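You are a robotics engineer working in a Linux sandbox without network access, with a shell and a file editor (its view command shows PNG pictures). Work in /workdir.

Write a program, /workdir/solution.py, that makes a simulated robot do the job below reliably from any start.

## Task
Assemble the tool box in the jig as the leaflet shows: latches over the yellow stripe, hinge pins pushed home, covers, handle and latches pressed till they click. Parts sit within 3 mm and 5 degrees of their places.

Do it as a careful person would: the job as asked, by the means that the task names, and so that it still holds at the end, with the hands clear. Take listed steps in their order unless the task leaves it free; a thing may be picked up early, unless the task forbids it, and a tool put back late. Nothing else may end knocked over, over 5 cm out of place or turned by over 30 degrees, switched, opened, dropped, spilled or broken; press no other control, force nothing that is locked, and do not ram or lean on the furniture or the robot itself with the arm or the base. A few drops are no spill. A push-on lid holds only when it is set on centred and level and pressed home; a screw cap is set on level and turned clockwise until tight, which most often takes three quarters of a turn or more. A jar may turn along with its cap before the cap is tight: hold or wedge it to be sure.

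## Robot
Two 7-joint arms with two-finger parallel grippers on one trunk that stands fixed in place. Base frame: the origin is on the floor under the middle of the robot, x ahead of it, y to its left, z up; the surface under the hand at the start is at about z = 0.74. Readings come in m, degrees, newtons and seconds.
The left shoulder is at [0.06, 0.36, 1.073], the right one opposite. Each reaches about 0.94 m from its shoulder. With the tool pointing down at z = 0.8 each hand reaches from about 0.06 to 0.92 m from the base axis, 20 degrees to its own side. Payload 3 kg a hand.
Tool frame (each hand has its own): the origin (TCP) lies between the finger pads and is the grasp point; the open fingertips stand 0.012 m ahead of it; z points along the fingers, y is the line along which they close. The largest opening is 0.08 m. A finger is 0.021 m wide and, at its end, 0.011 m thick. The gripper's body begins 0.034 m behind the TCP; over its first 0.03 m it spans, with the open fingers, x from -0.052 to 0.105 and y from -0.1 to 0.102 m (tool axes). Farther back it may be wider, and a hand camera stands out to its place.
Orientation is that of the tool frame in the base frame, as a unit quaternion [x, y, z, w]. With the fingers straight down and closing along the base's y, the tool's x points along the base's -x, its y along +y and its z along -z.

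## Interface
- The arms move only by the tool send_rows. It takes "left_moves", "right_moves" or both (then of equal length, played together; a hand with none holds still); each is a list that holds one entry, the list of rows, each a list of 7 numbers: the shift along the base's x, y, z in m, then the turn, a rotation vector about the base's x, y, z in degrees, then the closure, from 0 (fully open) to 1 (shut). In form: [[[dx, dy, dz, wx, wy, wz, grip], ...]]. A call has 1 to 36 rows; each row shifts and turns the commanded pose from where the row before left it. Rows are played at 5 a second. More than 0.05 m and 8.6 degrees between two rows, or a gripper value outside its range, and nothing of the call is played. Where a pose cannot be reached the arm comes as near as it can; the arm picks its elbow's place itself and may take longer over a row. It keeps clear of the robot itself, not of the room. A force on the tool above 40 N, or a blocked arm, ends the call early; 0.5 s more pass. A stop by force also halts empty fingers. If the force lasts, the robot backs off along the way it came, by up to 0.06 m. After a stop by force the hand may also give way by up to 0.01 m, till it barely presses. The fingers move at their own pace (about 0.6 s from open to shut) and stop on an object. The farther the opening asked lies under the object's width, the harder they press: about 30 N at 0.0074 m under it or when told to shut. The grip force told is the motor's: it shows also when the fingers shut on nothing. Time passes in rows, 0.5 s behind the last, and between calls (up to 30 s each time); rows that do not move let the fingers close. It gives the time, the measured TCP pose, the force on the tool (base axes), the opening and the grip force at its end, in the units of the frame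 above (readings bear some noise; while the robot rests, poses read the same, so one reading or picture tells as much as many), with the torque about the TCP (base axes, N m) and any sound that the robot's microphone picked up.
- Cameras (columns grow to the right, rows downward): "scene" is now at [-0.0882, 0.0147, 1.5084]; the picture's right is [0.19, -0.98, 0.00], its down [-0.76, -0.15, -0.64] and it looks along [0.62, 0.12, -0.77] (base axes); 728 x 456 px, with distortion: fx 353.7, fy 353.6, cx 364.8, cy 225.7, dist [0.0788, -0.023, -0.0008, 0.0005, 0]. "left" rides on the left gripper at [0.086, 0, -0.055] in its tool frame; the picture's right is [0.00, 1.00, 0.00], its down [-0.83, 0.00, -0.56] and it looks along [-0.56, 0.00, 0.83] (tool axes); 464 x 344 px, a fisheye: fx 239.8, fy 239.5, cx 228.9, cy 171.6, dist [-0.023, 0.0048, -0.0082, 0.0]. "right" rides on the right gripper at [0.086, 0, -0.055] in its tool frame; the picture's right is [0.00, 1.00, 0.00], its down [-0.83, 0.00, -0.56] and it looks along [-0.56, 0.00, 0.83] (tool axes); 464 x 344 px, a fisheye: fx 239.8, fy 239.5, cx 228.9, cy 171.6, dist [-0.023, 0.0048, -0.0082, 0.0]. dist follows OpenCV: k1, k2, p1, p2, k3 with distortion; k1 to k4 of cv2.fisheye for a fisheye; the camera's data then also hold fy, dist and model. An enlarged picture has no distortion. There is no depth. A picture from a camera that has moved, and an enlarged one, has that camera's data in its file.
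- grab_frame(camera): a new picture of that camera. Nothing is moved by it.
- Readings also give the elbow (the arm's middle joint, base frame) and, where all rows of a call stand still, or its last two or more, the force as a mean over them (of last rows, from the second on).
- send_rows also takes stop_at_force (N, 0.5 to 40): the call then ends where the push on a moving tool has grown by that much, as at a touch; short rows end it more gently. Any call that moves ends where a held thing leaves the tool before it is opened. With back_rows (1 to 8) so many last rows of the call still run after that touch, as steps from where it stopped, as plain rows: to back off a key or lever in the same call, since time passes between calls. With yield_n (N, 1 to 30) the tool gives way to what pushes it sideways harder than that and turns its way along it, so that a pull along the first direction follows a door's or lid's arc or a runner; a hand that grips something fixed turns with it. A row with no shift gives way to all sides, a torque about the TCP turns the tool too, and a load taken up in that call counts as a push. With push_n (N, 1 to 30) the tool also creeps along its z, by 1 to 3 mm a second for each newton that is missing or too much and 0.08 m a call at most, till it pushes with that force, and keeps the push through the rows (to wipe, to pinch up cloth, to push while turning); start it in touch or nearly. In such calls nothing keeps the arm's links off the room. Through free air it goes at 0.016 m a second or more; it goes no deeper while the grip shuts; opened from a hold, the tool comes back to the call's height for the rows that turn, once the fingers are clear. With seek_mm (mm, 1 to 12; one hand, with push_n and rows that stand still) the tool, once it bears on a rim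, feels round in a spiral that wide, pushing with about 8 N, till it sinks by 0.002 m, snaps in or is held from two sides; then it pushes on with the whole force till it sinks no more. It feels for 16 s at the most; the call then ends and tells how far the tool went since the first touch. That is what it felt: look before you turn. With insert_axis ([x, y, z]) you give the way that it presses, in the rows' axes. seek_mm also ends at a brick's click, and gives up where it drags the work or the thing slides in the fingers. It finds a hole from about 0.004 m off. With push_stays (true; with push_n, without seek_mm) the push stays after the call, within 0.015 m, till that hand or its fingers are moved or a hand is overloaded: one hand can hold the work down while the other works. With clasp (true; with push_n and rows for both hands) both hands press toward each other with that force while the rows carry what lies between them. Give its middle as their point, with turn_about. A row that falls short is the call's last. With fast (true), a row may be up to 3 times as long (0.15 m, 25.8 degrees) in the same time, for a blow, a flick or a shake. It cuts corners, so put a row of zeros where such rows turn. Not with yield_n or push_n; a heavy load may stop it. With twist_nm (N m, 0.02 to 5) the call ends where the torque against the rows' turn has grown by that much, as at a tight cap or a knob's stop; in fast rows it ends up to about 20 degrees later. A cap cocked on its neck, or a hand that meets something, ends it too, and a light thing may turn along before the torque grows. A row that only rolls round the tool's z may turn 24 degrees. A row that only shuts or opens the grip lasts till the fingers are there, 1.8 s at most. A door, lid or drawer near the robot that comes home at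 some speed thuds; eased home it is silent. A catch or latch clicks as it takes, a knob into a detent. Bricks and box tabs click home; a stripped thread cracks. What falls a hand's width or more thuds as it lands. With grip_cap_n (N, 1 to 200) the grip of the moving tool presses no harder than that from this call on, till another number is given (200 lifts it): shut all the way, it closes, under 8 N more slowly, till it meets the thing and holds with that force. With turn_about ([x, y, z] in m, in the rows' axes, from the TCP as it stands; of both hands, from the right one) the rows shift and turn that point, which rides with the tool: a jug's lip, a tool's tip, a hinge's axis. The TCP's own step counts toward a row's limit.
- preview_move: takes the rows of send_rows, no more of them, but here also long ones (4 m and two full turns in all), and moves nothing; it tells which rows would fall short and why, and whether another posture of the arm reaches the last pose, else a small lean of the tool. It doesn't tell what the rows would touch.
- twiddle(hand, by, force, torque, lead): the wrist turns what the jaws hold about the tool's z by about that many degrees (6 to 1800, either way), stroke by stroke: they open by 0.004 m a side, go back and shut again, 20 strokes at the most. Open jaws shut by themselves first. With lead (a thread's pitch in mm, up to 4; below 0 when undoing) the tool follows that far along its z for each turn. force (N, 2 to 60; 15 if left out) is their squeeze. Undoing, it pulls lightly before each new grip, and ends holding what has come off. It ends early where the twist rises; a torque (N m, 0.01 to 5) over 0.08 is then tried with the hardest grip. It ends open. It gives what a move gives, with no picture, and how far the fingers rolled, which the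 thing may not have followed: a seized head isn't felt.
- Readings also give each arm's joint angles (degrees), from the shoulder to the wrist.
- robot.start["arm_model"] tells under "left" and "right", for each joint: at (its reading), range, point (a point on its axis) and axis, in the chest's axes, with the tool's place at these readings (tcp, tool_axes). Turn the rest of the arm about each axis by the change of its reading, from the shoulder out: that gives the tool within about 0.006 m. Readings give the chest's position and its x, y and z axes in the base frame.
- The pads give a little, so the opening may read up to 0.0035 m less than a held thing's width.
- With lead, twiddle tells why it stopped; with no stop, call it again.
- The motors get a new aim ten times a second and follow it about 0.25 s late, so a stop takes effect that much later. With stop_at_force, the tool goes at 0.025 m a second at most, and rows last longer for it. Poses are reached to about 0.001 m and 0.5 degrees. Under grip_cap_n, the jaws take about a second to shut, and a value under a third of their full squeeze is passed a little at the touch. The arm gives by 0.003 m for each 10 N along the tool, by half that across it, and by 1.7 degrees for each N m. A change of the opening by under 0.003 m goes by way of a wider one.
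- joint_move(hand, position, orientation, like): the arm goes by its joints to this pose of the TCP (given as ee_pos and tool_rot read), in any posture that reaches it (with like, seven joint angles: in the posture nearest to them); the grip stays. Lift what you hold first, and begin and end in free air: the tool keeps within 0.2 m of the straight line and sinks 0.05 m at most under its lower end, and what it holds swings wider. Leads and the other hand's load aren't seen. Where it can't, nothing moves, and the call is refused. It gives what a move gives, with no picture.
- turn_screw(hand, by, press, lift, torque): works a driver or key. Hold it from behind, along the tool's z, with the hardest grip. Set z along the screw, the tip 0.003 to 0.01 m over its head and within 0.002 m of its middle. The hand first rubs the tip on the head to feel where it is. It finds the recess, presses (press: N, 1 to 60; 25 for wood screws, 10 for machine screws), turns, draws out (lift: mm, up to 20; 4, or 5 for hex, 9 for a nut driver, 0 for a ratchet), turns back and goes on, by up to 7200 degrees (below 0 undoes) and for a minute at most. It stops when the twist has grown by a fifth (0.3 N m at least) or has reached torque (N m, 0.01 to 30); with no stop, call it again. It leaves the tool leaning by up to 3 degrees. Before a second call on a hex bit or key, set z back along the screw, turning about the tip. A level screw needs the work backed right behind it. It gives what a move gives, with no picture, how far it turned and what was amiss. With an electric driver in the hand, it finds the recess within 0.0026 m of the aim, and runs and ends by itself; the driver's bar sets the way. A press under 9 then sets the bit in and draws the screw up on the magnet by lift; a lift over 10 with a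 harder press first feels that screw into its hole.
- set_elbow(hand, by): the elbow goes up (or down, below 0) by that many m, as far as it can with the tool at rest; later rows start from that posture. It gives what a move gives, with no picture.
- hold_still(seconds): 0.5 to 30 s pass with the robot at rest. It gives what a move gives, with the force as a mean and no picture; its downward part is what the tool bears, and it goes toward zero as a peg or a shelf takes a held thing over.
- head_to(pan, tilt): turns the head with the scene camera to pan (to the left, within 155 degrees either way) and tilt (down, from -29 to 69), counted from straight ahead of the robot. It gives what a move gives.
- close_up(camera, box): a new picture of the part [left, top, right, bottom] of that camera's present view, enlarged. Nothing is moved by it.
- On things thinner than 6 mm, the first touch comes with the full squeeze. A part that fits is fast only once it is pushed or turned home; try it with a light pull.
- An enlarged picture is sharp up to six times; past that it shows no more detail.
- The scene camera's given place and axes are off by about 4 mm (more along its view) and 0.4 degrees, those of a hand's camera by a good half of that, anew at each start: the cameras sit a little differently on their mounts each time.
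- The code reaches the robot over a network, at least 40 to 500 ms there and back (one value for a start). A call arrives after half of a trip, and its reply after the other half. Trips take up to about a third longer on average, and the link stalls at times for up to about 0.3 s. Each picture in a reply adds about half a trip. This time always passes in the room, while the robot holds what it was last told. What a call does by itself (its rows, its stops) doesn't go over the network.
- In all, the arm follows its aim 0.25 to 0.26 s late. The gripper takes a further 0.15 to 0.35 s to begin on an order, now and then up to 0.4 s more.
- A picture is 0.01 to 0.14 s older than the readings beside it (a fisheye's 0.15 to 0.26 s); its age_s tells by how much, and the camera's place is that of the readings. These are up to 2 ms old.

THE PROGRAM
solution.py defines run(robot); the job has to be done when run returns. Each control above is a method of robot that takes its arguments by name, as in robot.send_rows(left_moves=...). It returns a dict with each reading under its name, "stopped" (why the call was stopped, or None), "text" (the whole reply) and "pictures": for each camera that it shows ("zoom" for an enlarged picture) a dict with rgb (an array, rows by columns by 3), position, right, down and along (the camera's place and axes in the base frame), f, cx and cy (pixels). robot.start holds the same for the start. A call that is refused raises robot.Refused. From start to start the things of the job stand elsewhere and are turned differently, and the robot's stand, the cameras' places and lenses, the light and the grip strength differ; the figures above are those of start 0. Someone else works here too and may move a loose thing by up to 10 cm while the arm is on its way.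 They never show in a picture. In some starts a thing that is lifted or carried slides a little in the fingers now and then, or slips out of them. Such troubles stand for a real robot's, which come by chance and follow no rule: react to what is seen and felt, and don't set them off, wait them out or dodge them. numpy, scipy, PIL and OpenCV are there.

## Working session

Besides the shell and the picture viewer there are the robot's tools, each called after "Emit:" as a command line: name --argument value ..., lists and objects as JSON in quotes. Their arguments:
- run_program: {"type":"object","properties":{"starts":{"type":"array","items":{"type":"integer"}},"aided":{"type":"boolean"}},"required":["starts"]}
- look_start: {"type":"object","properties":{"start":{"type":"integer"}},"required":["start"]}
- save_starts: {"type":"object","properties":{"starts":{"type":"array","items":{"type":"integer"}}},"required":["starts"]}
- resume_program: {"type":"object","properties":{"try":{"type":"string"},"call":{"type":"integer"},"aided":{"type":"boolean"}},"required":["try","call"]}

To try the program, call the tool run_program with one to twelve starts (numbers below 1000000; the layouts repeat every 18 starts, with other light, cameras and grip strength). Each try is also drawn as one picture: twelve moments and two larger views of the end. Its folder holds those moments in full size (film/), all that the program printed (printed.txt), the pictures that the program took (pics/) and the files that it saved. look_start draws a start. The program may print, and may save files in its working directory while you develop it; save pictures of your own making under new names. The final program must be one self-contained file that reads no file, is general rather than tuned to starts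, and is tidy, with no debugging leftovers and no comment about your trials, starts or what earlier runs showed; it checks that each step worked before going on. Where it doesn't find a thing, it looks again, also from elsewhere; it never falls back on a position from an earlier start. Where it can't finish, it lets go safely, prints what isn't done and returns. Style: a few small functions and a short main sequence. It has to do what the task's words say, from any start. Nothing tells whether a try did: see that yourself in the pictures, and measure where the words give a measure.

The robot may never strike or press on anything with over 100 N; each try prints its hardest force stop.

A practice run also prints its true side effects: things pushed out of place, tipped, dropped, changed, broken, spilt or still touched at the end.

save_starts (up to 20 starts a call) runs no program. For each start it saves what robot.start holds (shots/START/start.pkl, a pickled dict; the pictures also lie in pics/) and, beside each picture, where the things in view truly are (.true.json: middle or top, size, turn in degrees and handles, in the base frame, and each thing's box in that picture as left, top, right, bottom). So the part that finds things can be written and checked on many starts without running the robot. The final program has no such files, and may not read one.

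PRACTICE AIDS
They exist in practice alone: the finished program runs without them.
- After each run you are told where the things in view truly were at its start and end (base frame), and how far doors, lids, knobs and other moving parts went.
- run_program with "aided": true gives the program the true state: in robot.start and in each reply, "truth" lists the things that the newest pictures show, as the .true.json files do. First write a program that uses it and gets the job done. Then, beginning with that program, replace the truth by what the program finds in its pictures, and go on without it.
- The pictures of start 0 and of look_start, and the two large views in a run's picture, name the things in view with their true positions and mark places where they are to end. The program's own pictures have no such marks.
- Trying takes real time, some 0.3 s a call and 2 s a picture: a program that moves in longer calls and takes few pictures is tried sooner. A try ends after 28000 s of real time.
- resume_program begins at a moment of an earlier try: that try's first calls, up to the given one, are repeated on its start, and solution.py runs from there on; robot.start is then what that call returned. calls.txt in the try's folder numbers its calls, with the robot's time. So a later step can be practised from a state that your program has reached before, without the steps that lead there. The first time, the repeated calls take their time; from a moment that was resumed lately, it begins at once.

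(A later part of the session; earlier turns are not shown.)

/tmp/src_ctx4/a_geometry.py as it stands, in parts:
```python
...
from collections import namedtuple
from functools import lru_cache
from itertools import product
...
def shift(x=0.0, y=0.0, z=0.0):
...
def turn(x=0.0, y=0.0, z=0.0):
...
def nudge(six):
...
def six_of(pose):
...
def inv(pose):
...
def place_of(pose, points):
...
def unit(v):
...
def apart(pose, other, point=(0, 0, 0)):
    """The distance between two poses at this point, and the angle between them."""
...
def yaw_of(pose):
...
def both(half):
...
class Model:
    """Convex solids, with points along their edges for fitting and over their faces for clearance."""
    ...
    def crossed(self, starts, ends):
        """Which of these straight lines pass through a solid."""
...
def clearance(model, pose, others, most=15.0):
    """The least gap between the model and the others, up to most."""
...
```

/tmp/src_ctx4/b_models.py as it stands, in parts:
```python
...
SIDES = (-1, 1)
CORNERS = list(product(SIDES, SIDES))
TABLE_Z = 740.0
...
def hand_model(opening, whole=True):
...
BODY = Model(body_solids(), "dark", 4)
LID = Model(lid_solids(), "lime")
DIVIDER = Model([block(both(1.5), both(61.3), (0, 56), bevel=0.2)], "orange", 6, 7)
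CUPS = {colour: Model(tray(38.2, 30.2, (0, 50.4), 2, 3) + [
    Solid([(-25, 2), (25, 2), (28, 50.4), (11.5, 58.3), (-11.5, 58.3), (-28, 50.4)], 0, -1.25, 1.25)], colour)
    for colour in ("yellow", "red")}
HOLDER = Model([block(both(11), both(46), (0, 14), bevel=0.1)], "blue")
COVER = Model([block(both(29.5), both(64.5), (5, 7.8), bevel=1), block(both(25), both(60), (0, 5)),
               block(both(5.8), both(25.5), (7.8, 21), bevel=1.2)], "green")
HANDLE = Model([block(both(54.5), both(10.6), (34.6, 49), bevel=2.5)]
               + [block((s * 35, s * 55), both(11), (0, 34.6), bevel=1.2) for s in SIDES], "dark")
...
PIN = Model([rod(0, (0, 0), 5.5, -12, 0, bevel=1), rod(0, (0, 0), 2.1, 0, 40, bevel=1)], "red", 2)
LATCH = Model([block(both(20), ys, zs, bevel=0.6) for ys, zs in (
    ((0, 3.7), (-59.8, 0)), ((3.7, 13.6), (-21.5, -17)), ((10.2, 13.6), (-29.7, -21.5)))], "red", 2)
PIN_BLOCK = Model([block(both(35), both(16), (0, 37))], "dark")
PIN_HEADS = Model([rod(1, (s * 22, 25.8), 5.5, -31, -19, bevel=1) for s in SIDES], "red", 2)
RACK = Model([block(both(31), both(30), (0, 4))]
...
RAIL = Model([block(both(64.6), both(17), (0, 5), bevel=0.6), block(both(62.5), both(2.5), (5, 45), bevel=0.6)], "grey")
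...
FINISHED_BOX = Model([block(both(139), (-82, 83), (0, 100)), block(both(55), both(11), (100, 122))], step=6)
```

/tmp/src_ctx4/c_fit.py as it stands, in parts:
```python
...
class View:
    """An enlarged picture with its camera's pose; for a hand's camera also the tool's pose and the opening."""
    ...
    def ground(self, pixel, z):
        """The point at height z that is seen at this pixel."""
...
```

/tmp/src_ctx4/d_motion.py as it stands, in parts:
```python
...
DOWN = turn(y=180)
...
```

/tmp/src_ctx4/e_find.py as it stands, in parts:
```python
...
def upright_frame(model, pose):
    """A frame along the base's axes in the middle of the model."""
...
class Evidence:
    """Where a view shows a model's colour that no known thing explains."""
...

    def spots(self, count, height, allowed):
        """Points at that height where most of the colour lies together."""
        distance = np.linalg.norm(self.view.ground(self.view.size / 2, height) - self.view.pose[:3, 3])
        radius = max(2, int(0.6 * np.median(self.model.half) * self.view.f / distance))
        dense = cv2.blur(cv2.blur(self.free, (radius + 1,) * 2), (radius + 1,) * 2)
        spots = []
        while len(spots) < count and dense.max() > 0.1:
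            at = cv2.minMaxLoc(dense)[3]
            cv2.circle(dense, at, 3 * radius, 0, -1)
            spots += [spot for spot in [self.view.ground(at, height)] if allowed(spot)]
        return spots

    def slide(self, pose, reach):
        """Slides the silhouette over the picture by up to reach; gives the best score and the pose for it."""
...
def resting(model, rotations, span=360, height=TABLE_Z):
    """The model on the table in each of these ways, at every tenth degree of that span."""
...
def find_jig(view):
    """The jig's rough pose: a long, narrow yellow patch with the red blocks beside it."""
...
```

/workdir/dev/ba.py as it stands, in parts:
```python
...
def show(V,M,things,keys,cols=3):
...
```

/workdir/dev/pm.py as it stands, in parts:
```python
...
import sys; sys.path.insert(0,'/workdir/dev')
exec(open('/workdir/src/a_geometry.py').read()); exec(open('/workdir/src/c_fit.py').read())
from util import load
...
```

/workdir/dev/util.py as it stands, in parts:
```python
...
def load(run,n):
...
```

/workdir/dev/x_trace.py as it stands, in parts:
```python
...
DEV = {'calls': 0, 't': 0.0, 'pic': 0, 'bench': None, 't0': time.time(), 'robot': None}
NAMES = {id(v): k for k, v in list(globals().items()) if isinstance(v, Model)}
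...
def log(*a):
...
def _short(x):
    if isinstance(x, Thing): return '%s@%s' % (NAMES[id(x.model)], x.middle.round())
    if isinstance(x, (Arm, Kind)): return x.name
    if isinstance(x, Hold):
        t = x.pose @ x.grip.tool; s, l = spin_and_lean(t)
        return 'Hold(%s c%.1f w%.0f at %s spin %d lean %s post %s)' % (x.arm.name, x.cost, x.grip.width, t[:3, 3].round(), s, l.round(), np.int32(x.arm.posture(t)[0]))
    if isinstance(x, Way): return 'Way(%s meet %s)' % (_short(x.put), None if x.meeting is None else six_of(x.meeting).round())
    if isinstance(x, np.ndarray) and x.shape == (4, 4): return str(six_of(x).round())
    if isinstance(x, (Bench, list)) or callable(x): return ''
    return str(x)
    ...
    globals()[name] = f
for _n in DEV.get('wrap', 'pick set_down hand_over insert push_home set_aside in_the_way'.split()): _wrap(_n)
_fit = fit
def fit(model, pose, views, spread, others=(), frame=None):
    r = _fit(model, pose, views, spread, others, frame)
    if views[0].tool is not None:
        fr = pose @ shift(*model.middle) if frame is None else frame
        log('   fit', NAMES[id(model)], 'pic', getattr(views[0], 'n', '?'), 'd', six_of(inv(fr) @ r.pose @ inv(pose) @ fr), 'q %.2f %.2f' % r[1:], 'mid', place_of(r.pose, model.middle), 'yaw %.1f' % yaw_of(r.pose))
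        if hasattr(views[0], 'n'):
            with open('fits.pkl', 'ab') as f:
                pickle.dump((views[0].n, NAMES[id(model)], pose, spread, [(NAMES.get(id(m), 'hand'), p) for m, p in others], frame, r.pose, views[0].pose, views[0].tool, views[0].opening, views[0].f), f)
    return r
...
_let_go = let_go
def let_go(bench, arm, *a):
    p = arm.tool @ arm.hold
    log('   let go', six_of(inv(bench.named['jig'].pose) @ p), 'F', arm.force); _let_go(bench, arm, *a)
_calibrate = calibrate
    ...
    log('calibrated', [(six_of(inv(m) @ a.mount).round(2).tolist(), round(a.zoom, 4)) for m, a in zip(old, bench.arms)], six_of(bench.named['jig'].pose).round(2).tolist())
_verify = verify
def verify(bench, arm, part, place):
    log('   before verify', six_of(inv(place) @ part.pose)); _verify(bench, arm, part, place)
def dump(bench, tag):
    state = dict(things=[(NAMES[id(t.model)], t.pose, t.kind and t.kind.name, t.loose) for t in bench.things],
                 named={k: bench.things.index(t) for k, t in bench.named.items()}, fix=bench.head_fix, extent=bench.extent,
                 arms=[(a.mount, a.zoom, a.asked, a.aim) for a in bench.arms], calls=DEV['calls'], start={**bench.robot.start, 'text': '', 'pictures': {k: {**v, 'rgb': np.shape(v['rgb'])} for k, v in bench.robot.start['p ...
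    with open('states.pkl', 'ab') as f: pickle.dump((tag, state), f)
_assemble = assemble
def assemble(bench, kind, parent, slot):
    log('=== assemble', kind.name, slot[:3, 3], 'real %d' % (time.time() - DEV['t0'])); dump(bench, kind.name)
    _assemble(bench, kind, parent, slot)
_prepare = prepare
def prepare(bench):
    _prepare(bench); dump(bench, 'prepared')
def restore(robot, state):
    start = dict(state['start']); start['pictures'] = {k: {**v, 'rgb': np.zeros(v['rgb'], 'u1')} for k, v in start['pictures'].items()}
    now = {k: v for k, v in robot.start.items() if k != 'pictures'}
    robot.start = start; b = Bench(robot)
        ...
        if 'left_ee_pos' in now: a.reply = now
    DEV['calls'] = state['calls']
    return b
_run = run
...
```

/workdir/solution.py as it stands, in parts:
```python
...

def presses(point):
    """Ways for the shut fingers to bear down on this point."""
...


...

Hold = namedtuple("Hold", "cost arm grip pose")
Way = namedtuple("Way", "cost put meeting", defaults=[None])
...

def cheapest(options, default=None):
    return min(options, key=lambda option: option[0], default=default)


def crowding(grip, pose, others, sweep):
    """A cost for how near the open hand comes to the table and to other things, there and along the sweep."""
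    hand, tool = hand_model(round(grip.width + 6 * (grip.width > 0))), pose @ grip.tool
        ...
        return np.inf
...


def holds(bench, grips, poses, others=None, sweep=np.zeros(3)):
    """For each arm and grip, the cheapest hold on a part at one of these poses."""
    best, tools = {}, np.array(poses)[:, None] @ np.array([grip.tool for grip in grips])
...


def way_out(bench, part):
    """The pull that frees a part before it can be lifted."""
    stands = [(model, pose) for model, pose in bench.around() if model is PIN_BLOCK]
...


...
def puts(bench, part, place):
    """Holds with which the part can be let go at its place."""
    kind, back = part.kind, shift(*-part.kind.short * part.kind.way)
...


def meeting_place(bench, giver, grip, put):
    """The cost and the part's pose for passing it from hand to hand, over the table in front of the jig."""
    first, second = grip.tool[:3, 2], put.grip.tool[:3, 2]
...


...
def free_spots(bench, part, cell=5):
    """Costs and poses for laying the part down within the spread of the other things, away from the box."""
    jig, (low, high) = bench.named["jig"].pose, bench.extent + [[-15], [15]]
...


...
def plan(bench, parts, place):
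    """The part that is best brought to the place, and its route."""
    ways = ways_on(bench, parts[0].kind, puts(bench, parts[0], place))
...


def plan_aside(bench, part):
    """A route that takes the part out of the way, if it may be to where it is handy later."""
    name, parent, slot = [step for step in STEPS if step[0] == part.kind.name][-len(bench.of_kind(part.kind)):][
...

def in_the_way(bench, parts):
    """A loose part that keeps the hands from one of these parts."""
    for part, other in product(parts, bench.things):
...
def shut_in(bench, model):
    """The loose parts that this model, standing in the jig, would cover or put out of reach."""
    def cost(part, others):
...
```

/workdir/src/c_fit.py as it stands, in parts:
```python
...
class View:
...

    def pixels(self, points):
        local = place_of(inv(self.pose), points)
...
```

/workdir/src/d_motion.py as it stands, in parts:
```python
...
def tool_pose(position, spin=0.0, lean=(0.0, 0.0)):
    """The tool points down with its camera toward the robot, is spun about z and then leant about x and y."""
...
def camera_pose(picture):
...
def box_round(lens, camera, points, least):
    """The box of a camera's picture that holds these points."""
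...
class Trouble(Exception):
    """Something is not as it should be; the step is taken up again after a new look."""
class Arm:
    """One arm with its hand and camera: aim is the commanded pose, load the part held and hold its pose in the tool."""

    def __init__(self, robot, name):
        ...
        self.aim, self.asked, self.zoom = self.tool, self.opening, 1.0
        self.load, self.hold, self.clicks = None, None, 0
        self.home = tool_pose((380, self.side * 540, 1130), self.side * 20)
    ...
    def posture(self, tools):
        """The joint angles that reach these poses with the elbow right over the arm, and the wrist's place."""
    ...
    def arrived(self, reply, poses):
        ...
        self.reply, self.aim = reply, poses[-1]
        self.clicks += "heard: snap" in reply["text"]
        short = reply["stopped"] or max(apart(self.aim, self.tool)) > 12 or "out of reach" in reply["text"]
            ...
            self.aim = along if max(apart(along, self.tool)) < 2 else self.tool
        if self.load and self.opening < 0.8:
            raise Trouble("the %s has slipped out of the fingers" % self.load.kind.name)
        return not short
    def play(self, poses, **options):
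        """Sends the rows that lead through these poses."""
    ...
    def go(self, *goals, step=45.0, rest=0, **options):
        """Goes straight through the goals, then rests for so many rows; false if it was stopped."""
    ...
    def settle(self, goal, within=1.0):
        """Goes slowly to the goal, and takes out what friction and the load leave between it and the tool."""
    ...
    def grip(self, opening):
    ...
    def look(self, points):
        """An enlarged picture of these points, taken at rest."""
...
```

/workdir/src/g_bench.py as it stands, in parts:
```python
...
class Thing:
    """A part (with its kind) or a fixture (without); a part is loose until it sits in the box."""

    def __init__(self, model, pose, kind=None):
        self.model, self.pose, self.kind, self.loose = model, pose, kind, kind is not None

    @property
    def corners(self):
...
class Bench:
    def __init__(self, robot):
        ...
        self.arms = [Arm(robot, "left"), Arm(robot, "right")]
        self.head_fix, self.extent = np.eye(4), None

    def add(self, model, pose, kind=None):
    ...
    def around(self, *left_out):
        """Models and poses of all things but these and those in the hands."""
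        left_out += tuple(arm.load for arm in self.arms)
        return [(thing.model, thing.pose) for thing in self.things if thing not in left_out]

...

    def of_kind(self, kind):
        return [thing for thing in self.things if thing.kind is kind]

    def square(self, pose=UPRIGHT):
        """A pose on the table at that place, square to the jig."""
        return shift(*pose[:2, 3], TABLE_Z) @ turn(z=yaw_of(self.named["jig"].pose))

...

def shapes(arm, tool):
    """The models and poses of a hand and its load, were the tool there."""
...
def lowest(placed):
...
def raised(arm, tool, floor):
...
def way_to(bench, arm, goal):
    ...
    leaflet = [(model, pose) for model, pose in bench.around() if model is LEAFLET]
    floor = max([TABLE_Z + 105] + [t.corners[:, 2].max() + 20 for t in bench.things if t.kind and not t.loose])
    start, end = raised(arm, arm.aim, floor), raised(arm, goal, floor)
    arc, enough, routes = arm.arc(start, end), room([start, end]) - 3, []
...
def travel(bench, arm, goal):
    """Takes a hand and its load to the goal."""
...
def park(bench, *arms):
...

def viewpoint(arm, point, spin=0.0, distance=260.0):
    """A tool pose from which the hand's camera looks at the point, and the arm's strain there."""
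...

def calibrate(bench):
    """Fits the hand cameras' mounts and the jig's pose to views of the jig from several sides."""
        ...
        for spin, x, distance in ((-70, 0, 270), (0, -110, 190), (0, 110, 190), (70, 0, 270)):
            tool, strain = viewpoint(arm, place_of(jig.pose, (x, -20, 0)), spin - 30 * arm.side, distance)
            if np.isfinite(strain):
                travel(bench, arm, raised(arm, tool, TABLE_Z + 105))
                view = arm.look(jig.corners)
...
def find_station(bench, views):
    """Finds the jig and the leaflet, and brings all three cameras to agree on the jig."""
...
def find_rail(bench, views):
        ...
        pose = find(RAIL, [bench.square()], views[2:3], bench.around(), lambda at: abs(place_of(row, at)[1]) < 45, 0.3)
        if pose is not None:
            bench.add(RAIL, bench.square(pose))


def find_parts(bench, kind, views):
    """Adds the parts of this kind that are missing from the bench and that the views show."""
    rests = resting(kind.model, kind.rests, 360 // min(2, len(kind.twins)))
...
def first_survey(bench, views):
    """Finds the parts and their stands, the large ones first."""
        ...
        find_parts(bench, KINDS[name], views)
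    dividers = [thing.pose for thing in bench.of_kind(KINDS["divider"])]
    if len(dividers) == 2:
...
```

View /workdir/pics/m.png

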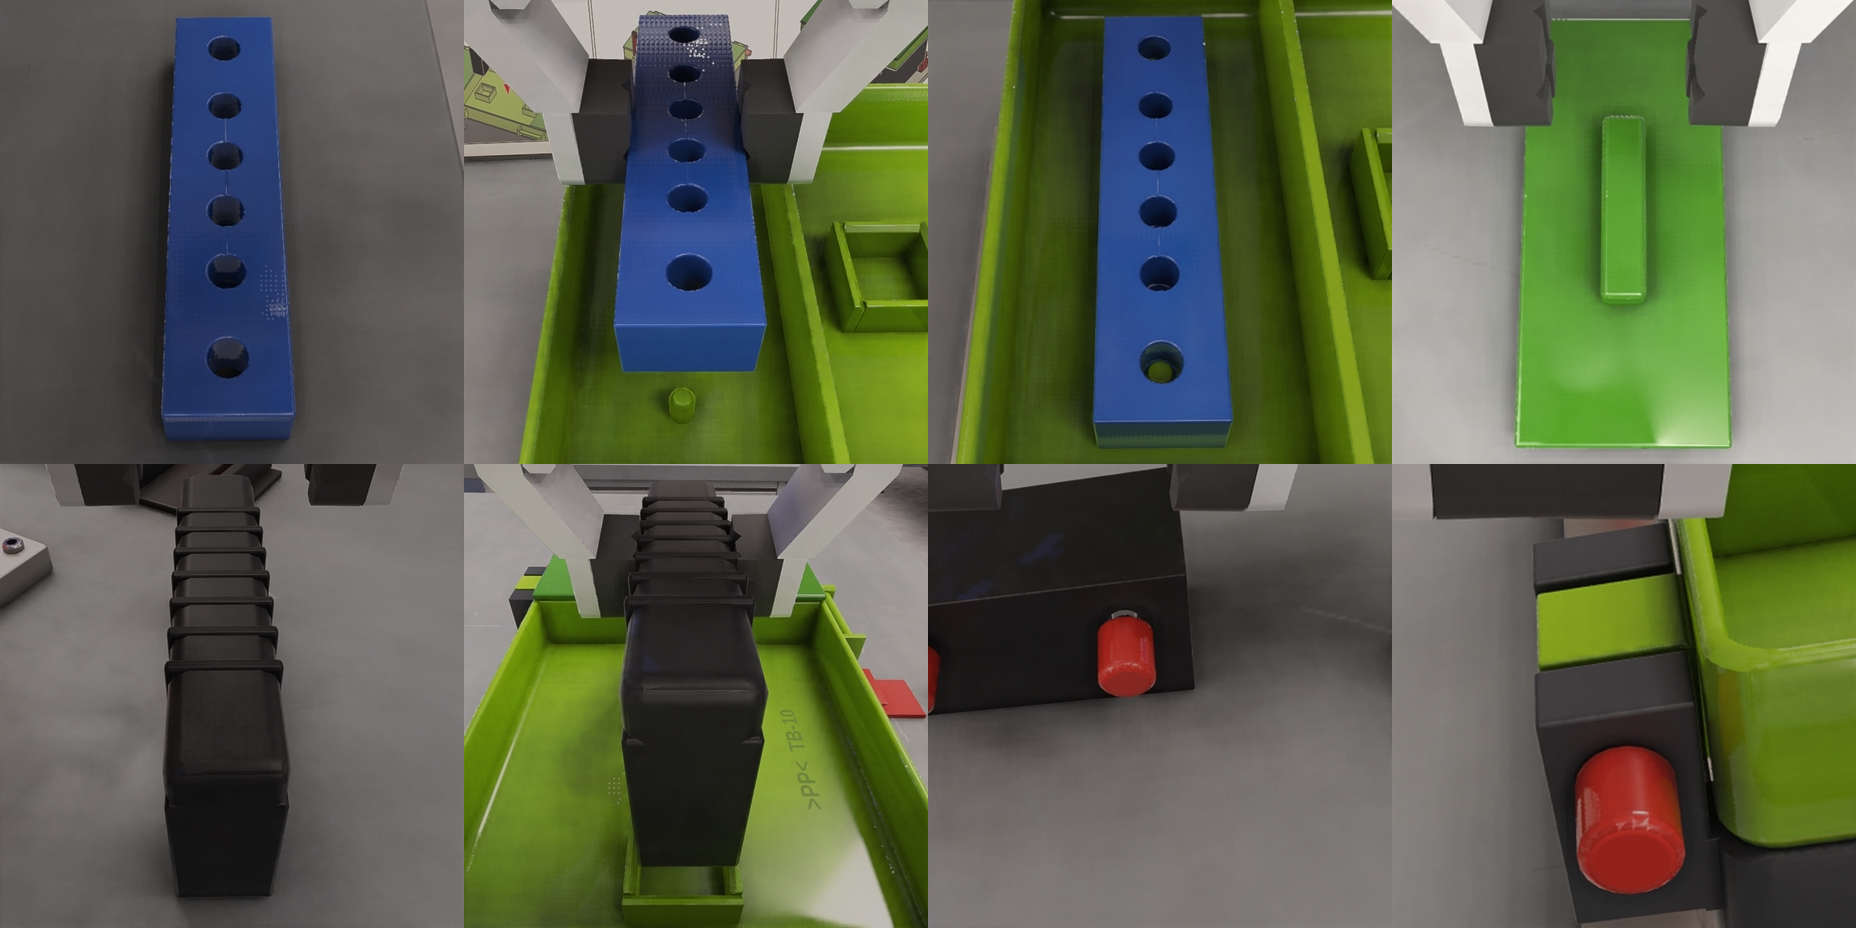

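```bash
cd /workdir && cat > src/f_kinds.py <<'E'


# ---------------------------------------------------------------- the parts, their grips and their places

UPRIGHT = np.eye(4)
ONE_WAY, TWO_WAYS = (UPRIGHT,), (UPRIGHT, turn(z=180))
FOUR_WAYS = TWO_WAYS + (turn(x=180), turn(y=180))
TILTS, STEEP_TILTS = (0, -12, 12, -24, 24, -36, 36), (0, -16, 16, -32, 32, -46, 46)


class Grip:
    """The tool's pose in the part's frame, the part's width there, and a cost for how unsure the grip is."""

    def __init__(self, tool, width, cost):
        self.tool, self.width, self.cost = tool, width, cost


def pinches(tips, across, way, width, cost=0.0, tilts=TILTS):
    """Grips that close across one axis and reach along the way as far as one of these tips."""
    found = []
    for tip, side, tilt in product(tips, SIDES, tilts):
        tool = shift(*(np.array(tip) - way * 10.5 * np.sin(np.radians(abs(tilt)))))
        tool[:3, :3] = np.c_[np.cross(side * across, way), side * across, way]
        found.append(Grip(tool @ turn(y=tilt) @ shift(z=-12), width, cost + (tilt / 25) ** 2))
    return found


def spare_grips(*faces):
    """Grips for a part that has fallen over or lies in a corner."""
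    return [grip for face in faces for grip in pinches(*face, 8, STEEP_TILTS)]


def wall_grips(z):
    """Grips on the walls of the body or the lid; those near the middle keep it level best."""
    return [grip for s in SIDES for grip in (
        pinches([(0, s * 63.5, z)], Y, -Z, 2.5) + pinches([(x, s * 63.5, z) for x in both(25)], Y, -Z, 2.5, 2)
        + pinches([(s * 128.5, y, z) for y in (-30, 0, 30)], X, -Z, 2.5, 12))]


def pin_grips(corner, width, cost, tilts):
    """Grips from above or aslant from behind, with the fingers' foremost corner at this point."""
    return [Grip(shift(*corner) @ turn(y=-tilt) @ shift(-10.5, 0, 12) @ turn(z=spin) @ DOWN, width,
                 cost + (tilt / 25) ** 2 + spin / 180) for tilt in tilts for spin in (0, 180)]


def presses(point):
    """Ways for the shut fingers to bear down on this point."""
    return [grip for across in (X, Y) for grip in pinches([point], across, -Z, 0, tilts=TILTS[:5])]


class Kind:
    """What is known of a kind of part.

    twins: the turns that leave it as it was; rests: the ways it may be laid on the table; way: the direction in which
    it goes in; lead: how far before its place it begins to enter; short: how far before its place the fingers let go;
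    pushes: the ways in which the shut fingers push it home; paint: the piece of it that has its colour."""

    def __init__(self, name, model, grips, twins, lead, rests=ONE_WAY, way=-Z, short=0.0, pushes=(), paint=None):
        self.name, self.model, self.all_grips, self.twins, self.rests = name, model, grips, twins, rests
        self.lead, self.way, self.short, self.pushes, self.paint = lead, way, short, pushes, paint or model
        self.clicks = bool(pushes) and not short

    @cached_property
    def grips(self):
        """The grips in which nothing but the finger pads comes near the part."""
        return [grip for grip in self.all_grips
                if clearance(hand_model(round(grip.width + 6)), grip.tool, [(self.model, UPRIGHT)], 2) > 0.4]


CUP_GRIPS = pinches([(0, 0, 41)], X, -Z, 2.5, tilts=TILTS + (-46, 46)) + spare_grips(
    ([(18, 0, 22)], Y, -X, 57), ([(0, 0, 20)], Y, Z, 57), ([(0, 10, 20)], X, -Y, 72.5))
COVER_GRIPS = pinches([(0, 0, 9.5)], X, -Z, 11.6) + spare_grips(
    ([(0, 0, 9), (0, 40, 9)], X, Z, 59), ([(0, 45, 1.5)], X, -Z, 59), ([(0, 50, 3.9)], Z, -Y, 7.8), ([(17, 42, 3.9)], Z, -X, 7.8))
HOLDER_GRIPS = pinches([(0, 0, 5)], X, -Z, 22) + spare_grips(
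    ([(0, 34, 3)], X, -Z, 22), ([(0, 0, 7), (0, 34, 7), (0, -34, 7)], Z, -X, 14), ([(0, 30, 7)], X, -Y, 22))
DIVIDER_GRIPS = pinches([(0, 0, 39)], X, -Z, 3) + spare_grips(
    ([(0, y, 41) for y in both(25)], X, -Z, 3), ([(0, 45, 28)], X, -Y, 3),
    ([(x, y, 28) for x in (-0.7, -7) for y in (0, 38)], Z, -X, 56))
PIN_GRIPS = pin_grips((-1.5, 0, -6), 11, 0, (12, 24, 36)) + pin_grips((0, 0, -4), 11, 8, (0, -15, -30))
HANDLE_GRIPS = pinches([(0, 0, 32)], Y, -Z, 21.2) + pinches([(0, 0, 38)], Y, -Z, 21.2, 2) + spare_grips(
    ([(45, -6, 15), (-45, -6, 15)], X, -Y, 20), ([(45, 0, 18)], Y, Z, 22), ([(36, 0, 20)], Y, -X, 22))
LATCH_GRIPS = pinches([(0, 1.85, -11)], Y, -Z, 3.7) + pinches([(0, 1.2, -29)], X, -Y, 40) + spare_grips(
    ([(0, 1.2, -46)], X, -Y, 40), ([(0, 9, -35)], X, Y, 40), ([(0, 1.85, -47)], Y, Z, 3.7), ([(0, 5, -23.3)], Z, -Y, 12.7),
    *(([(s * 5, 1.85, -47)], Y, -s * X, 3.7) for s in SIDES))

KINDS = {kind.name: kind for kind in (
    Kind("body", BODY, wall_grips(48), ONE_WAY, 22),
    Kind("lid", LID, wall_grips(13) + pinches([(x, 0, 13) for x in both(72.3)], X, -Z, 2.6, 2), ONE_WAY, 24),
    *(Kind(colour + " cup", CUPS[colour], CUP_GRIPS, TWO_WAYS, 68) for colour in CUPS),
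    Kind("cover", COVER, COVER_GRIPS, TWO_WAYS, 10, pushes=presses((0, 0, 21))),
    Kind("holder", HOLDER, HOLDER_GRIPS, twins_about(HOLDER, FOUR_WAYS), 28, short=7, pushes=presses((0, 0, 14))),
    Kind("divider", DIVIDER, DIVIDER_GRIPS, twins_about(DIVIDER, FOUR_WAYS), 68, rests=()),
    Kind("pin", PIN, PIN_GRIPS, [turn(x=roll) for roll in range(0, 360, 10)], 43, rests=(turn(y=4.8),), way=X, short=6,
         pushes=pin_grips((-12, 0, -1), 0, 0, (0, 12, 24, 36)), paint=PIN_HEAD),
    Kind("handle", HANDLE, HANDLE_GRIPS, TWO_WAYS, 16, pushes=presses((0, 0, 49))),
    Kind("latch", LATCH, LATCH_GRIPS, ONE_WAY, 45, rests=(turn(x=90),), pushes=presses((0, 1.85, 0))))}

LID_SEAT = shift(z=64.3)
# The leaflet's steps: the kind of part, what it goes into, and its pose there.
STEPS = [("body", "jig", UPRIGHT),
         *(("divider", "body", shift(s * 43, 0, 4)) for s in SIDES),
         *((("yellow" if s < 0 else "red") + " cup", "body", shift(s * 87, -t * 31, 4)) for s, t in CORNERS),
         ("lid", "body", LID_SEAT),
         *(("pin", "body", shift(s * 125, 74.2, 80.8) @ turn(z=90 + s * 90)) for s in SIDES),
         *(("holder", "lid", shift(s * 100.8, 0, 9.3)) for s in SIDES),
         *(("cover", "lid", shift(s * 100.6, 0, 27)) for s in SIDES),
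         ("handle", "lid", shift(z=10.3)),
         *(("latch", "lid", shift(s * 75.25, -79.7, 46.7)) for s in SIDES)]
E
python - <<'E'
s=open('/workdir/src/f_kinds.py').read()
s=s.replace('''FOUR_WAYS = TWO_WAYS + (turn(x=180), turn(y=180))
''','').replace("twins_about(HOLDER, FOUR_WAYS)","four_ways(HOLDER)").replace("twins_about(DIVIDER, FOUR_WAYS)","four_ways(DIVIDER)")
s=s.replace('''def presses(point):''','''def four_ways(model):
    return [shift(*model.middle) @ half_turn @ shift(*-model.middle) for half_turn in (*TWO_WAYS, turn(x=180), turn(y=180))]


def presses(point):''')
open('/workdir/src/f_kinds.py','w').write(s)
s=open('/workdir/src/a_geometry.py').read()
s=s.replace("from functools import lru_cache","from copy import copy\nfrom functools import cached_property, lru_cache")
open('/workdir/src/a_geometry.py','w').write(s)
s=open('/workdir/src/b_models.py').read()
s=s.replace('''LATCH = Model''','''PIN_HEAD = Model(PIN.solids[:1], "red", 2)
LATCH = Model''')
s=s.replace("s * 22, 25.8), 5.5, -31, -19","s * 22, 25.8), 5.5, -29.5, -17.5") if False else s
open('/workdir/src/b_models.py','w').write(s)
E
cat > /tmp/g.py <<'E'
exec(open('/workdir/dev/lib.py').read())
for k in KINDS.values():
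    t=time.time(); n=len(k.grips); print(k.name,n,len(k.all_grips),round(time.time()-t,1), ''.join('1' if g in k.grips else '.' for g in k.all_grips))
E
python /tmp/g.py
```

```text
body 110 168 0.3 111.1..111.1..111.1..11111..11111..111.1..111111.1.1.1.11111.1.11111111111.1.111.1..111.1..111.1..111....111.1..111.1..111....111111.1.1.1.11111.1.11111111111.1.111.1..
lid 130 196 0.6 111.1..111.1..111.1..11111..11111..111.1..111111.11111.1111111111111111111111111111.111.1..111.1..111.1..11111..11111..111.1..111111.11111.1111111111111111111111111111.............................
yellow cup 60 60 0.3 111111111111111111111111111111111111111111111111111111111111
red cup 60 60 0.0 111111111111111111111111111111111111111111111111111111111111
cover 78 84 0.4 1111111111111111111111111111111111.11111.111111.1111111.11111111111111111111.11111.1
holder 81 84 0.2 111111111111111111111111111.11111111111111111111.11111111111111111111.11111111111111
divider 109 112 0.1 11111111111111111111.11111111111111111111.11111111111111111111111111111111111111111111111111111111111111.1111111
pin 12 12 0.1 111111111111
handle 75 84 0.2 1111111111111111111111111111111.1.11111.1.111.1.11111.1.1111111111111.11111111111111
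latch 104 112 0.3 111111111111111111111111111111111111111111111111111111111111111111111111111111111111111.1.11111.1.1111.1.111.1.1
```

```bash
cd /workdir && python - <<'E'
s=open('src/f_kinds.py').read()
s=s.replace("pinches([(x, 0, 13) for x in both(72.3)], X, -Z, 2.6, 2)","pinches([(s * 72.3, t * 30, 13) for s, t in CORNERS], X, -Z, 2.6, 5)")
open('src/f_kinds.py','w').write(s)

s=open('src/c_fit.py').read()
s=s.replace('''    def pixels(self, points):''','''    def shrunk(self, by):
        small = copy(self)
        small.size, small.f, small.centre, small.maps = self.size // by, self.f / by, (self.centre + 0.5) / by - 0.5, {}
        small.rgb = cv2.resize(self.rgb, small.size, interpolation=cv2.INTER_AREA)
        return small

    def pixels(self, points):''')
open('src/c_fit.py','w').write(s)

s=open('src/e_find.py').read()
a=s.index('    def spots'); b=s.index('        spots = []')
s=s[:a]+'''    def density(self, distance):
        """How much of the colour lies together round each pixel, and within how many pixels."""
        radius = max(2, int(0.6 * np.median(self.model.half) * self.view.f / distance))
        return cv2.blur(cv2.blur(self.free, (radius + 1,) * 2), (radius + 1,) * 2), radius

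    def spots(self, count, height, allowed):
        """Points at that height where most of the colour lies together."""
        dense, radius = self.density(np.linalg.norm(self.view.ground(self.view.size / 2, height) - self.view.pose[:3, 3]))
'''+s[b:]
s+='''

def gatherings(model, views, known, around, reach):
    """Points in space near this one where two or more views show the model's colour, the likeliest first."""
    steps = np.arange(-reach, reach, 5)
    grid = np.array(list(product(around[0] + steps, around[1] + steps, TABLE_Z + np.arange(3, 140, 6))))
    levels = []
    for view in views:
        dense, _ = Evidence(view, model, known).density(np.linalg.norm(around - view.pose[:3, 3]))
        columns, rows = np.int32(np.clip(view.pixels(grid) + 1.5, 0, view.size + 1)).T
        levels.append(np.pad(dense, 1)[rows, columns])
    levels = np.sort(levels, 0)
    level, found = levels[-2] + 0.5 * levels[0], []
    while len(found) < 2 and level.max() > 0.25:
        near = np.linalg.norm(grid - grid[np.argmax(level)], axis=1) < model.radius + 25
        found.append(grid[near & (level > 0.75 * level.max())].mean(0))
        level[near] = 0
    return found


def attitudes(twins, fine):
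    """Turns that lay a part on each of its six sides; if fine, also those between. Twins count once."""
    ups = []
    for up in unit(np.array([v for v in product(range(-2, 3), repeat=3) if max(map(abs, v)) == 2])):
        if (fine or np.abs(up).max() > 0.99) and all(up @ twin[:3, :3] @ other < 0.98 for twin in twins for other in ups):
            ups.append(up)
    tilts = [turn(*Rotation.align_vectors([Z, unit(Y + X)], [up, unit(Y + X)], [1, 1e-6])[0].as_rotvec(degrees=True)) for up in ups]
    return [turn(z=yaw) @ tilt for tilt in tilts for yaw in range(0, 360, 20)]


def overlay(evidence, pose, reach):
    """Slides the silhouette in every view; gives the mean score, and the pose on which the views agree best."""
    model, normal, pull, scores = evidence[0].model, 1e-3 * np.eye(3), np.zeros(3), []
    middle, moves = place_of(pose, model.middle), []
    for each in evidence:
        score, slid = each.slide(pose, reach)
        sight = unit(place_of(slid, model.middle) - each.view.pose[:3, 3])
        across = np.eye(3) - np.outer(sight, sight)
        scores.append(score)
        moves.append((across, (slid - pose)[:3, 3]))
        normal, pull = normal + max(score, 0.05) * across, pull + max(score, 0.05) * across @ moves[-1][1]
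    move = np.linalg.solve(normal, pull)
    discord = np.mean([np.linalg.norm(across @ (own - move)) for across, own in moves]) / model.radius
    return np.mean(scores) - discord, shift(*move) @ pose


def distinct(kind, scored, count):
    """The best few poses, of which no two are much alike."""
    kept = []
    for _, pose in sorted(scored, key=lambda pair: -pair[0]):
        turns = np.array([pose @ twin for twin in kind.twins])[:, :3, :3]
        if len(kept) < count and all(np.sum(turns * other[:3, :3], (1, 2)).max() < 2.9 for other in kept):
            kept.append(pose)
    return kept


def likely_poses(kind, views, known, point, fine):
    """Poses round this point in which the part's silhouette covers its colour in all views."""
    evidence, paint, rng = [Evidence(view.shrunk(4), kind.paint, known) for view in views], kind.paint, np.random.default_rng(0)
    scored = [overlay(evidence, shift(*point) @ attitude @ shift(*-paint.middle), 0.6 * paint.radius + 5)
              for attitude in attitudes(kind.twins, fine)]
    poses = distinct(kind, scored, 20 if fine or paint is not kind.model else 10)
    for spread in (9, 4) * fine:
        poses = [max((overlay(evidence, pose @ shift(*paint.middle) @ turn(*rng.normal(size=3) * spread * (k > 0))
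                              @ shift(*-paint.middle), 0.25 * paint.radius) for k in range(20)), key=lambda pair: pair[0])[1]
                 for pose in poses]
    return poses


def levelled(model, pose):
    """The pose laid exactly flat on the table if it nearly is."""
    middle, up = place_of(pose, model.middle), np.round(pose[2, :3])
    flat = shift(*middle) @ turn(*np.degrees(np.cross(pose[:3, :3] @ up, Z))) @ shift(*-middle) @ pose
    flat = shift(z=TABLE_Z - place_of(flat, model.corners)[:, 2].min()) @ flat
    return flat if np.abs(place_of(flat, model.corners) - place_of(pose, model.corners)).max() < 1.8 else pose


def judged(model, pose, views, known, spreads):
    """Fits the model freely near this pose; the score falls if it would float or reach into something."""
    for far, angle in spreads:
        found = fit(model, pose, views, (far,) * 3 + (angle,) * 3, known)
        pose = found.pose
    gap = min(clearance(model, pose, known), place_of(pose, model.corners)[:, 2].min() - TABLE_Z)
    return found.outline + 0.6 * found.inner - 0.05 * max(0, abs(gap) - 2), levelled(model, pose)


def examine(kind, views, known, point, expected):
    """The pose of a part that lies anyhow near this point, perhaps at one of the expected poses; None if it isn't there."""
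    model = kind.model
    scored = [(0.0, None)] + [judged(model, pose, views, known, [(2.5, 3)]) for pose in expected
                              if np.linalg.norm(place_of(pose, model.middle) - point) < model.radius + 20]
    for fine in (False, True):
        if max(score for score, _ in scored) < 1.05:
            scored += [judged(model, pose, views, known, [(3, 7), (1.5, 3)]) for pose in likely_poses(kind, views, known, point, fine)]
    score, pose = max(scored, key=lambda pair: pair[0])
    return pose if score > 0.55 else None
'''
open('src/e_find.py','w').write(s)

s=open('src/g_bench.py').read()
s=s.replace('''    """A part (with its kind) or a fixture (without); a part is loose until it sits in the box."""

    def __init__(self, model, pose, kind=None):
        self.model, self.pose, self.kind, self.loose = model, pose, kind, kind is not None
''','''    """A part (with its kind) or a fixture (without). A part is loose until it sits in the box, lost until it is seen."""

    def __init__(self, model, pose, kind=None):
        self.model, self.pose, self.kind, self.loose, self.lost = model, pose, kind, kind is not None, False
''')
s=s.replace("self.head_fix, self.extent = np.eye(4), None","self.head, self.head_fix = robot.start[\"pictures\"][\"scene\"], np.eye(4)\n        self.extent = self.handled = self.place = None")
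s=s.replace('''        """Models and poses of all things but these and those in the hands."""
        left_out += tuple(arm.load for arm in self.arms)
        return [(thing.model, thing.pose) for thing in self.things if thing not in left_out]''','''        """Models and poses of all things but these, the lost ones and those in the hands."""
        left_out += tuple(arm.load for arm in self.arms)
        return [(thing.model, thing.pose) for thing in self.things if thing not in left_out and not thing.lost]''')
s=s.replace('''    def of_kind(self, kind):
        return [thing for thing in self.things if thing.kind is kind]
''','''    def of_kind(self, kind):
        return [thing for thing in self.things if thing.kind is kind]

    def loose(self):
        return [thing for thing in self.things if thing.loose and not thing.lost]
''')
a=s.index('def viewpoint'); b=s.index('def calibrate')
s=s[:a]+'''def viewpoint(bench, arm, point, spin, distance):
    """A tool pose from which the hand's camera looks at the point, and a cost for it."""
    heading, poses = np.arctan2(*(point - arm.shoulder)[1::-1]), []
    for lean in range(-10, 50, 5):
        tool = tool_pose((0, 0, 0), np.degrees(heading) + spin, lean * np.array([np.sin(heading), -np.cos(heading)]))
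        poses.append(shift(*point - place_of(tool @ arm.mount, (0, -0.2 * distance, distance))) @ tool)
    poses = np.array([raised(arm, tool, bench.floor()) for tool in poses])
    costs = arm.strain(poses) + np.abs(np.arange(len(poses)) - 2) * 0.3
    for k in np.argsort(costs):
        if clearance(hand_model(80), poses[k], bench.around(), 20) >= 20:
            eye = place_of(poses[k], arm.mount[:3, 3])
            hidden = any(model.crossed(*place_of(inv(pose), [[point + 10 * Z], [eye]]))[0] for model, pose in bench.around())
            return costs[k] + 8 * hidden, poses[k]
    return np.inf, None


def study(bench, point, radius, distance):
    """Views of what lies round a point, from up to three sides, by the hand that gets there best."""
    options = []
    for arm in bench.arms:
        poses = [viewpoint(bench, arm, point, spin, distance) for spin in range(-120, 121, 30)]
        options += [(sum(min(cost, 40) for cost, _ in poses[k:k + 5:2]), arm, poses[k:k + 5:2]) for k in range(5)]
    _, arm, poses = cheapest(options)
    park(bench, bench.other(arm))
    views, arm.asked = [], 80
    for cost, tool in poses[::1 if apart(arm.tool, poses[0][1]) < apart(arm.tool, poses[-1][1]) else -1]:
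        if cost < np.inf:
            travel(bench, arm, tool)
            views.append(arm.look(point + radius * np.vstack([np.eye(3), -np.eye(3)])))
    return views


def head_views(bench):
    """With the arms out of the way: a view of all that is within reach, and three closer ones."""
    park(bench, *bench.arms)
    views = []
    for xs, ys in (((300, 1080), both(720)), ((300, 1050), (150, 720)), ((300, 900), both(300)), ((300, 1050), (-720, -150))):
        box = box_round(bench.head, camera_pose(bench.head), list(product(xs, ys, (TABLE_Z, TABLE_Z + 60))), 100)
        picture = bench.robot.close_up(camera="scene", box=box)["pictures"]["zoom"]
        views.append(View(picture, bench.head_fix @ camera_pose(picture)))
    return views


'''+s[b:]
s=s.replace('''            tool, strain = viewpoint(arm, place_of(jig.pose, (x, -20, 0)), spin - 30 * arm.side, distance)
            if np.isfinite(strain):
                travel(bench, arm, raised(arm, tool, TABLE_Z + 105))''','''            cost, tool = viewpoint(bench, arm, place_of(jig.pose, (x, -20, 0)), spin - 30 * arm.side, distance)
            if cost < np.inf:
                travel(bench, arm, tool)''')
s=s.replace('''    floor = max([TABLE_Z + 105] + [t.corners[:, 2].max() + 20 for t in bench.things if t.kind and not t.loose])
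''','''    floor = bench.floor()
''')
s=s.replace('''    def square(self''','''    def floor(self):
        """The height above which a hand and its load pass over all parts."""
        return max([TABLE_Z + 105] + [thing.corners[:, 2].max() + 20 for thing in self.things if thing.kind and not thing.lost
                                      and thing not in [arm.load for arm in self.arms]])

    def square(self''')
s=s.replace('''def shapes(arm, tool):''','''def cheapest(options, default=None):
    return min(options, key=lambda option: option[0], default=default)


def shapes(arm, tool):''')
s=s.replace('''        if pose is not None:
            bench.add(kind.model, pose, kind)
''','''        bench.add(kind.model, bench.square(bench.named["jig"].pose) if pose is None else pose, kind).lost = pose is None
''').replace('''"""Adds the parts of this kind that are missing from the bench and that the views show."""''','''"""Adds the parts of this kind to the bench; those that the views don't show count as lost."""''')
s=s.replace('''    dividers = [thing.pose for thing in bench.of_kind(KINDS["divider"])]''','''    dividers = [thing.pose for thing in bench.loose() if thing.model is DIVIDER]''')
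s+='''

def places_to_look(bench, part, views):
    """Where the head sees the part's colour, where the part was, and then all over the table; the nearest first."""
    spots = Evidence(views[0], part.kind.paint, bench.around()).spots(3, TABLE_Z + 15, bench.on_table)
    grid = place_of(bench.named["jig"].pose, list(product(range(-480, 481, 240), (-160, 90), [0])))
    points = [(np.linalg.norm((point - part.middle)[:2]) + extra, np.r_[point[:2], TABLE_Z + 20])
              for some, extra in ((spots, -130), ([part.middle], 0), (grid, 300)) for point in some]
    tried = []
    for _, point in sorted(points, key=lambda pair: pair[0]):
        if all(np.linalg.norm(point - other) > 100 for other in tried):
            tried.append(point)
            yield point


def refit_stands(bench, views):
    """Corrects the rail's place from closer by."""
    for stand in (thing for thing in bench.things if thing.model is RAIL):
        found = fit(RAIL, stand.pose, views, (9, 6, 0.1, 0.05, 0.05, 1), bench.around(stand))
        if found.outline > 0.45:
            stand.pose = found.pose


def search(bench, part, views):
    """Looks for a lost part with the hands' cameras."""
    kind, expected = part.kind, [part.pose] + [bench.place] * (bench.place is not None)
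    for around in places_to_look(bench, part, views):
        wide = study(bench, around, 130 + part.model.radius / 2, 300)
        refit_stands(bench, wide)
        for point in gatherings(kind.paint, wide, bench.around(), around, 180) if len(wide) > 1 else ():
            close = study(bench, point, part.model.radius + 25, 190 + part.model.radius / 2)
            pose = examine(kind, close, bench.around(), point, expected) if close else None
            if pose is not None:
                part.pose, part.lost = pose, False
                return


def new_survey(bench, views):
    """Finds the parts that are lost, and those that the head no longer sees where they were."""
    for part in bench.loose():
        part.lost = Evidence(views[0], part.kind.paint, bench.around(part)).slide(part.pose, 6)[0] < -0.3
    for part in bench.things:
        if part.lost:
            search(bench, part, views)
'''
open('src/g_bench.py','w').write(s)
E
cat > src/h_plan.py <<'E'


# ---------------------------------------------------------------- choosing arms, grips and ways

Hold = namedtuple("Hold", "cost arm grip pose")
Route = namedtuple("Route", "cost pick put meeting stopover", defaults=[None, False])
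NO_ROUTE = Route(np.inf, None, None)
HAND_OVER_COST, DETOUR_COST = 4.0, 9.0


def crowding(grip, pose, others, sweep):
    """A cost for how near the open hand comes to the table and to other things, there and along the sweep."""
    hand, tool = hand_model(round(grip.width + 6 * (grip.width > 0))), pose @ grip.tool
    if lowest([(hand, tool)]) < TABLE_Z + 0.6:
        return np.inf
    gap = min(clearance(hand, shift(*k * sweep) @ tool, others, 8) for k in ((0, 0.5, 1) if sweep.any() else (0,)))
    return (8 - gap) ** 2 / 12 if gap > 0.4 else np.inf


def holds(bench, grips, poses, others=None, sweep=np.zeros(3)):
    """For each arm and grip, the cheapest hold on a part at one of these poses."""
    best, tools = {}, np.array(poses)[:, None] @ np.array([grip.tool for grip in grips])
    pairs = np.argwhere(tools[..., 2, 2] < -0.6)
    tools = tools[tuple(pairs.T)]
    costs = np.array([arm.strain(tools) for arm in bench.arms]) + (1 + tools[:, 2, 2]) * 4
    for (p, g), own in zip(pairs, costs.T):
        crowd = 0 if others is None or own.min() == np.inf else crowding(grips[g], poses[p], others, sweep)
        for arm, cost in zip(bench.arms, own + crowd + grips[g].cost / 2):
            if cost < best.get((arm, grips[g]), (np.inf,))[0]:
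                best[arm, grips[g]] = Hold(cost, arm, grips[g], poses[p])
    return best


def way_out(bench, part):
    """The pull that frees a part before it can be lifted."""
    stands = [(model, pose) for model, pose in bench.around() if model is PIN_BLOCK]
    stuck = part.model is PIN and clearance(PIN, part.pose, stands) < -3
    return -43 * part.pose[:3, 0] * stuck


def picks(bench, part, others):
    return holds(bench, part.kind.grips, [part.pose @ twin for twin in part.kind.twins], others, way_out(bench, part))


def puts(bench, part, place):
    """Holds with which the part can be let go at its place."""
    kind, back = part.kind, shift(*-part.kind.short * part.kind.way)
    return holds(bench, kind.grips, [place @ back @ twin for twin in kind.twins], bench.around(part))


@lru_cache(maxsize=None)
def go_together(given, taken):
    """Whether two hands can hold a part in these grips at once."""
    return given.tool[:3, 2] @ taken.tool[:3, 2] < 0.2 and clearance(
        hand_model(round(given.width + 10)), given.tool, [(hand_model(round(taken.width + 14)), taken.tool)]) > 7


@lru_cache(maxsize=None)
def meeting_place(bench, giver, given, taken):
    """The cost and the part's pose for passing it from hand to hand, over the table in front of the jig."""
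    across = Rotation.align_vectors([-giver.side * Y], [given.tool[:3, 2] - taken.tool[:3, 2]])[0].as_rotvec(degrees=True)
    level, x = turn(*across) @ shift(*-given.tool[:3, 3]), bench.named["jig"].pose[0, 3] - 175
    rolled = [turn(x=tilt) @ turn(y=roll) @ level for tilt in (-15, 0, 15) for roll in range(0, 360, 15)]
    rolled = [pose for pose in rolled if max((pose @ grip.tool)[2, 2] for grip in (given, taken)) < 0.05]
    spots = np.array([shift(x, y, TABLE_Z + 180) @ turn(z=yaw) for y in (-60, 0, 60) for yaw in range(-60, 61, 20)])
    poses = (spots[:, None] @ np.array(rolled)).reshape(-1, 4, 4)
    costs = giver.strain(poses @ given.tool) + bench.other(giver).strain(poses @ taken.tool)
    return costs.min(), poses[np.argmin(costs)]


def direct_route(starts, ends):
    return cheapest([Route(pick.cost + ends[key].cost, pick, ends[key]) for key, pick in starts.items() if key in ends], NO_ROUTE)


def best_route(bench, starts, ends):
    """The cheapest way from one of these starts to one of these ends: straight, or through the other hand."""
    best = direct_route(starts, ends)
    passes = [(pick.cost + put.cost + HAND_OVER_COST, pick, put) for pick, put in product(starts.values(), ends.values())
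              if pick.arm is not put.arm]
    for cost, pick, put in sorted(passes, key=lambda option: option[0]):
        if cost < best.cost - 1 and go_together(pick.grip, put.grip):
            strain, meeting = meeting_place(bench, pick.arm, pick.grip, put.grip)
            best = cheapest([best, Route(cost + strain, pick, put, meeting)])
    return best


def footprint(model, pose, corner, cell):
    return cv2.convexHull(np.int32(np.rint((place_of(pose, model.corners)[:, :2] - corner) / cell)))


def free_spots(bench, part, rest, cell=5):
    """Costs and poses for laying the part down within the spread of the other things, away from the box."""
    jig, (low, high) = bench.named["jig"].pose, bench.extent + [[-15], [15]]
    free = np.zeros(np.int32((high - low) / cell)[::-1], np.uint8)
    free[1:-1, 1:-1] = 1
    for model, pose in bench.around(part) + [(FINISHED_BOX, jig @ shift(30 * s, 30 * t)) for s, t in CORNERS]:
        cv2.fillConvexPoly(free, footprint(model, inv(jig) @ pose, low, cell), 0)
    room = cell * cv2.distanceTransform(free, cv2.DIST_L2, 5)
    spots, reach = [], int(part.model.radius / cell) + 1
    for pose in resting(part.model, [rest], height=TABLE_Z - jig[2, 3])[::3]:
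        pose = shift(*-place_of(pose, part.model.middle)[:2]) @ pose
        shape = cv2.fillConvexPoly(np.zeros((2 * reach + 1,) * 2, np.uint8), footprint(part.model, pose, -reach * cell, cell), 1)
        spare = cv2.erode(room, shape)
        costs = np.where(spare > 14, (45 - spare).clip(0) / 8, np.inf) + np.abs(low[0] + cell * np.arange(spare.shape[1])) / 400
        for _ in range(10):
            cost, _, at, _ = cv2.minMaxLoc(costs)
            if cost < 99:
                spots.append((cost, jig @ shift(*low + cell * np.array(at)) @ pose))
                cv2.circle(costs, at, 70 // cell, 99, -1)
    return spots


def stopover(bench, part, starts, ends, rests, most=np.inf):
    """The cheapest route that lays the part down on a free spot, from where it can go on to one of the ends."""
    def by(cost, pose, others):
        there = holds(bench, part.kind.grips, [pose @ twin for twin in part.kind.twins], others)
        first = direct_route(starts, there)
        onward = min(most, best_route(bench, there, ends).cost) if first.cost < np.inf else 0
        return first._replace(cost=DETOUR_COST + cost + first.cost + onward, stopover=True)
    rough = [(by(*spot, None).cost, spot) for rest in rests if starts for spot in free_spots(bench, part, rest)]
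    others, best = bench.around(part) + [(FINISHED_BOX, bench.named["jig"].pose)], NO_ROUTE
    for cost, spot in sorted(rough, key=lambda pair: pair[0])[:30]:
        if cost + 1 < best.cost:
            best = cheapest([best, by(*spot, others)])
    return best


def plan(bench, parts, place):
    """The part that is best brought to the place, and its route."""
    ends = puts(bench, parts[0], place)
    starts = {part: picks(bench, part, bench.around(part)) for part in parts}
    routes = [(best_route(bench, starts[part], ends), part) for part in parts]
    if min(route.cost for route, _ in routes) > DETOUR_COST + 6:
        routes += [(stopover(bench, part, starts[part], ends, part.kind.rests), part) for part in parts]
    return min(routes, key=lambda pair: pair[0].cost + np.linalg.norm(pair[1].middle - place[:3, 3]) / 300)


def plan_aside(bench, part):
    """A route that takes the part out of the way, if it may be to where it is handy later."""
    kind, starts = part.kind, picks(bench, part, bench.around(part))
    _, parent, slot = [step for step in STEPS if step[0] == kind.name][bench.of_kind(kind).index(part)]
    place = bench.named["jig"].pose @ (LID_SEAT if parent == "lid" else UPRIGHT) @ slot
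    ends = holds(bench, kind.grips, [place @ twin for twin in kind.twins])
    route = stopover(bench, part, starts, ends, kind.rests, DETOUR_COST)
    return route if route.pick else stopover(bench, part, starts, ends, [part.pose], DETOUR_COST), part


def plan_release(bench, arm):
    """A hold with which the arm can lay its load on a free spot, if need be on whatever side is lowest."""
    part = arm.load
    starts = {(arm, arm.gripped): Hold(0, arm, arm.gripped, None)}
    route = stopover(bench, part, starts, {}, part.kind.rests, 0)
    return (route if route.pick else stopover(bench, part, starts, {}, [DOWN @ arm.hold], 0)).put


def in_the_way(bench, parts):
    """A loose part that keeps the hands from one of these parts."""
    for part, other in product(parts, bench.loose()):
        near = np.linalg.norm(other.middle - part.middle) < 150 + other.model.radius
        if other is not part and near and len(picks(bench, part, bench.around(part, other))) > len(picks(bench, part, bench.around(part))):
            if picks(bench, other, bench.around(other)):
                return other
    return None


def shut_in(bench, model):
    """The loose parts that this model, standing in the jig, would cover or put out of reach."""
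    def cost(part, others):
        return cheapest(picks(bench, part, others).values(), NO_ROUTE).cost
    box = [(model, bench.named["jig"].pose)]
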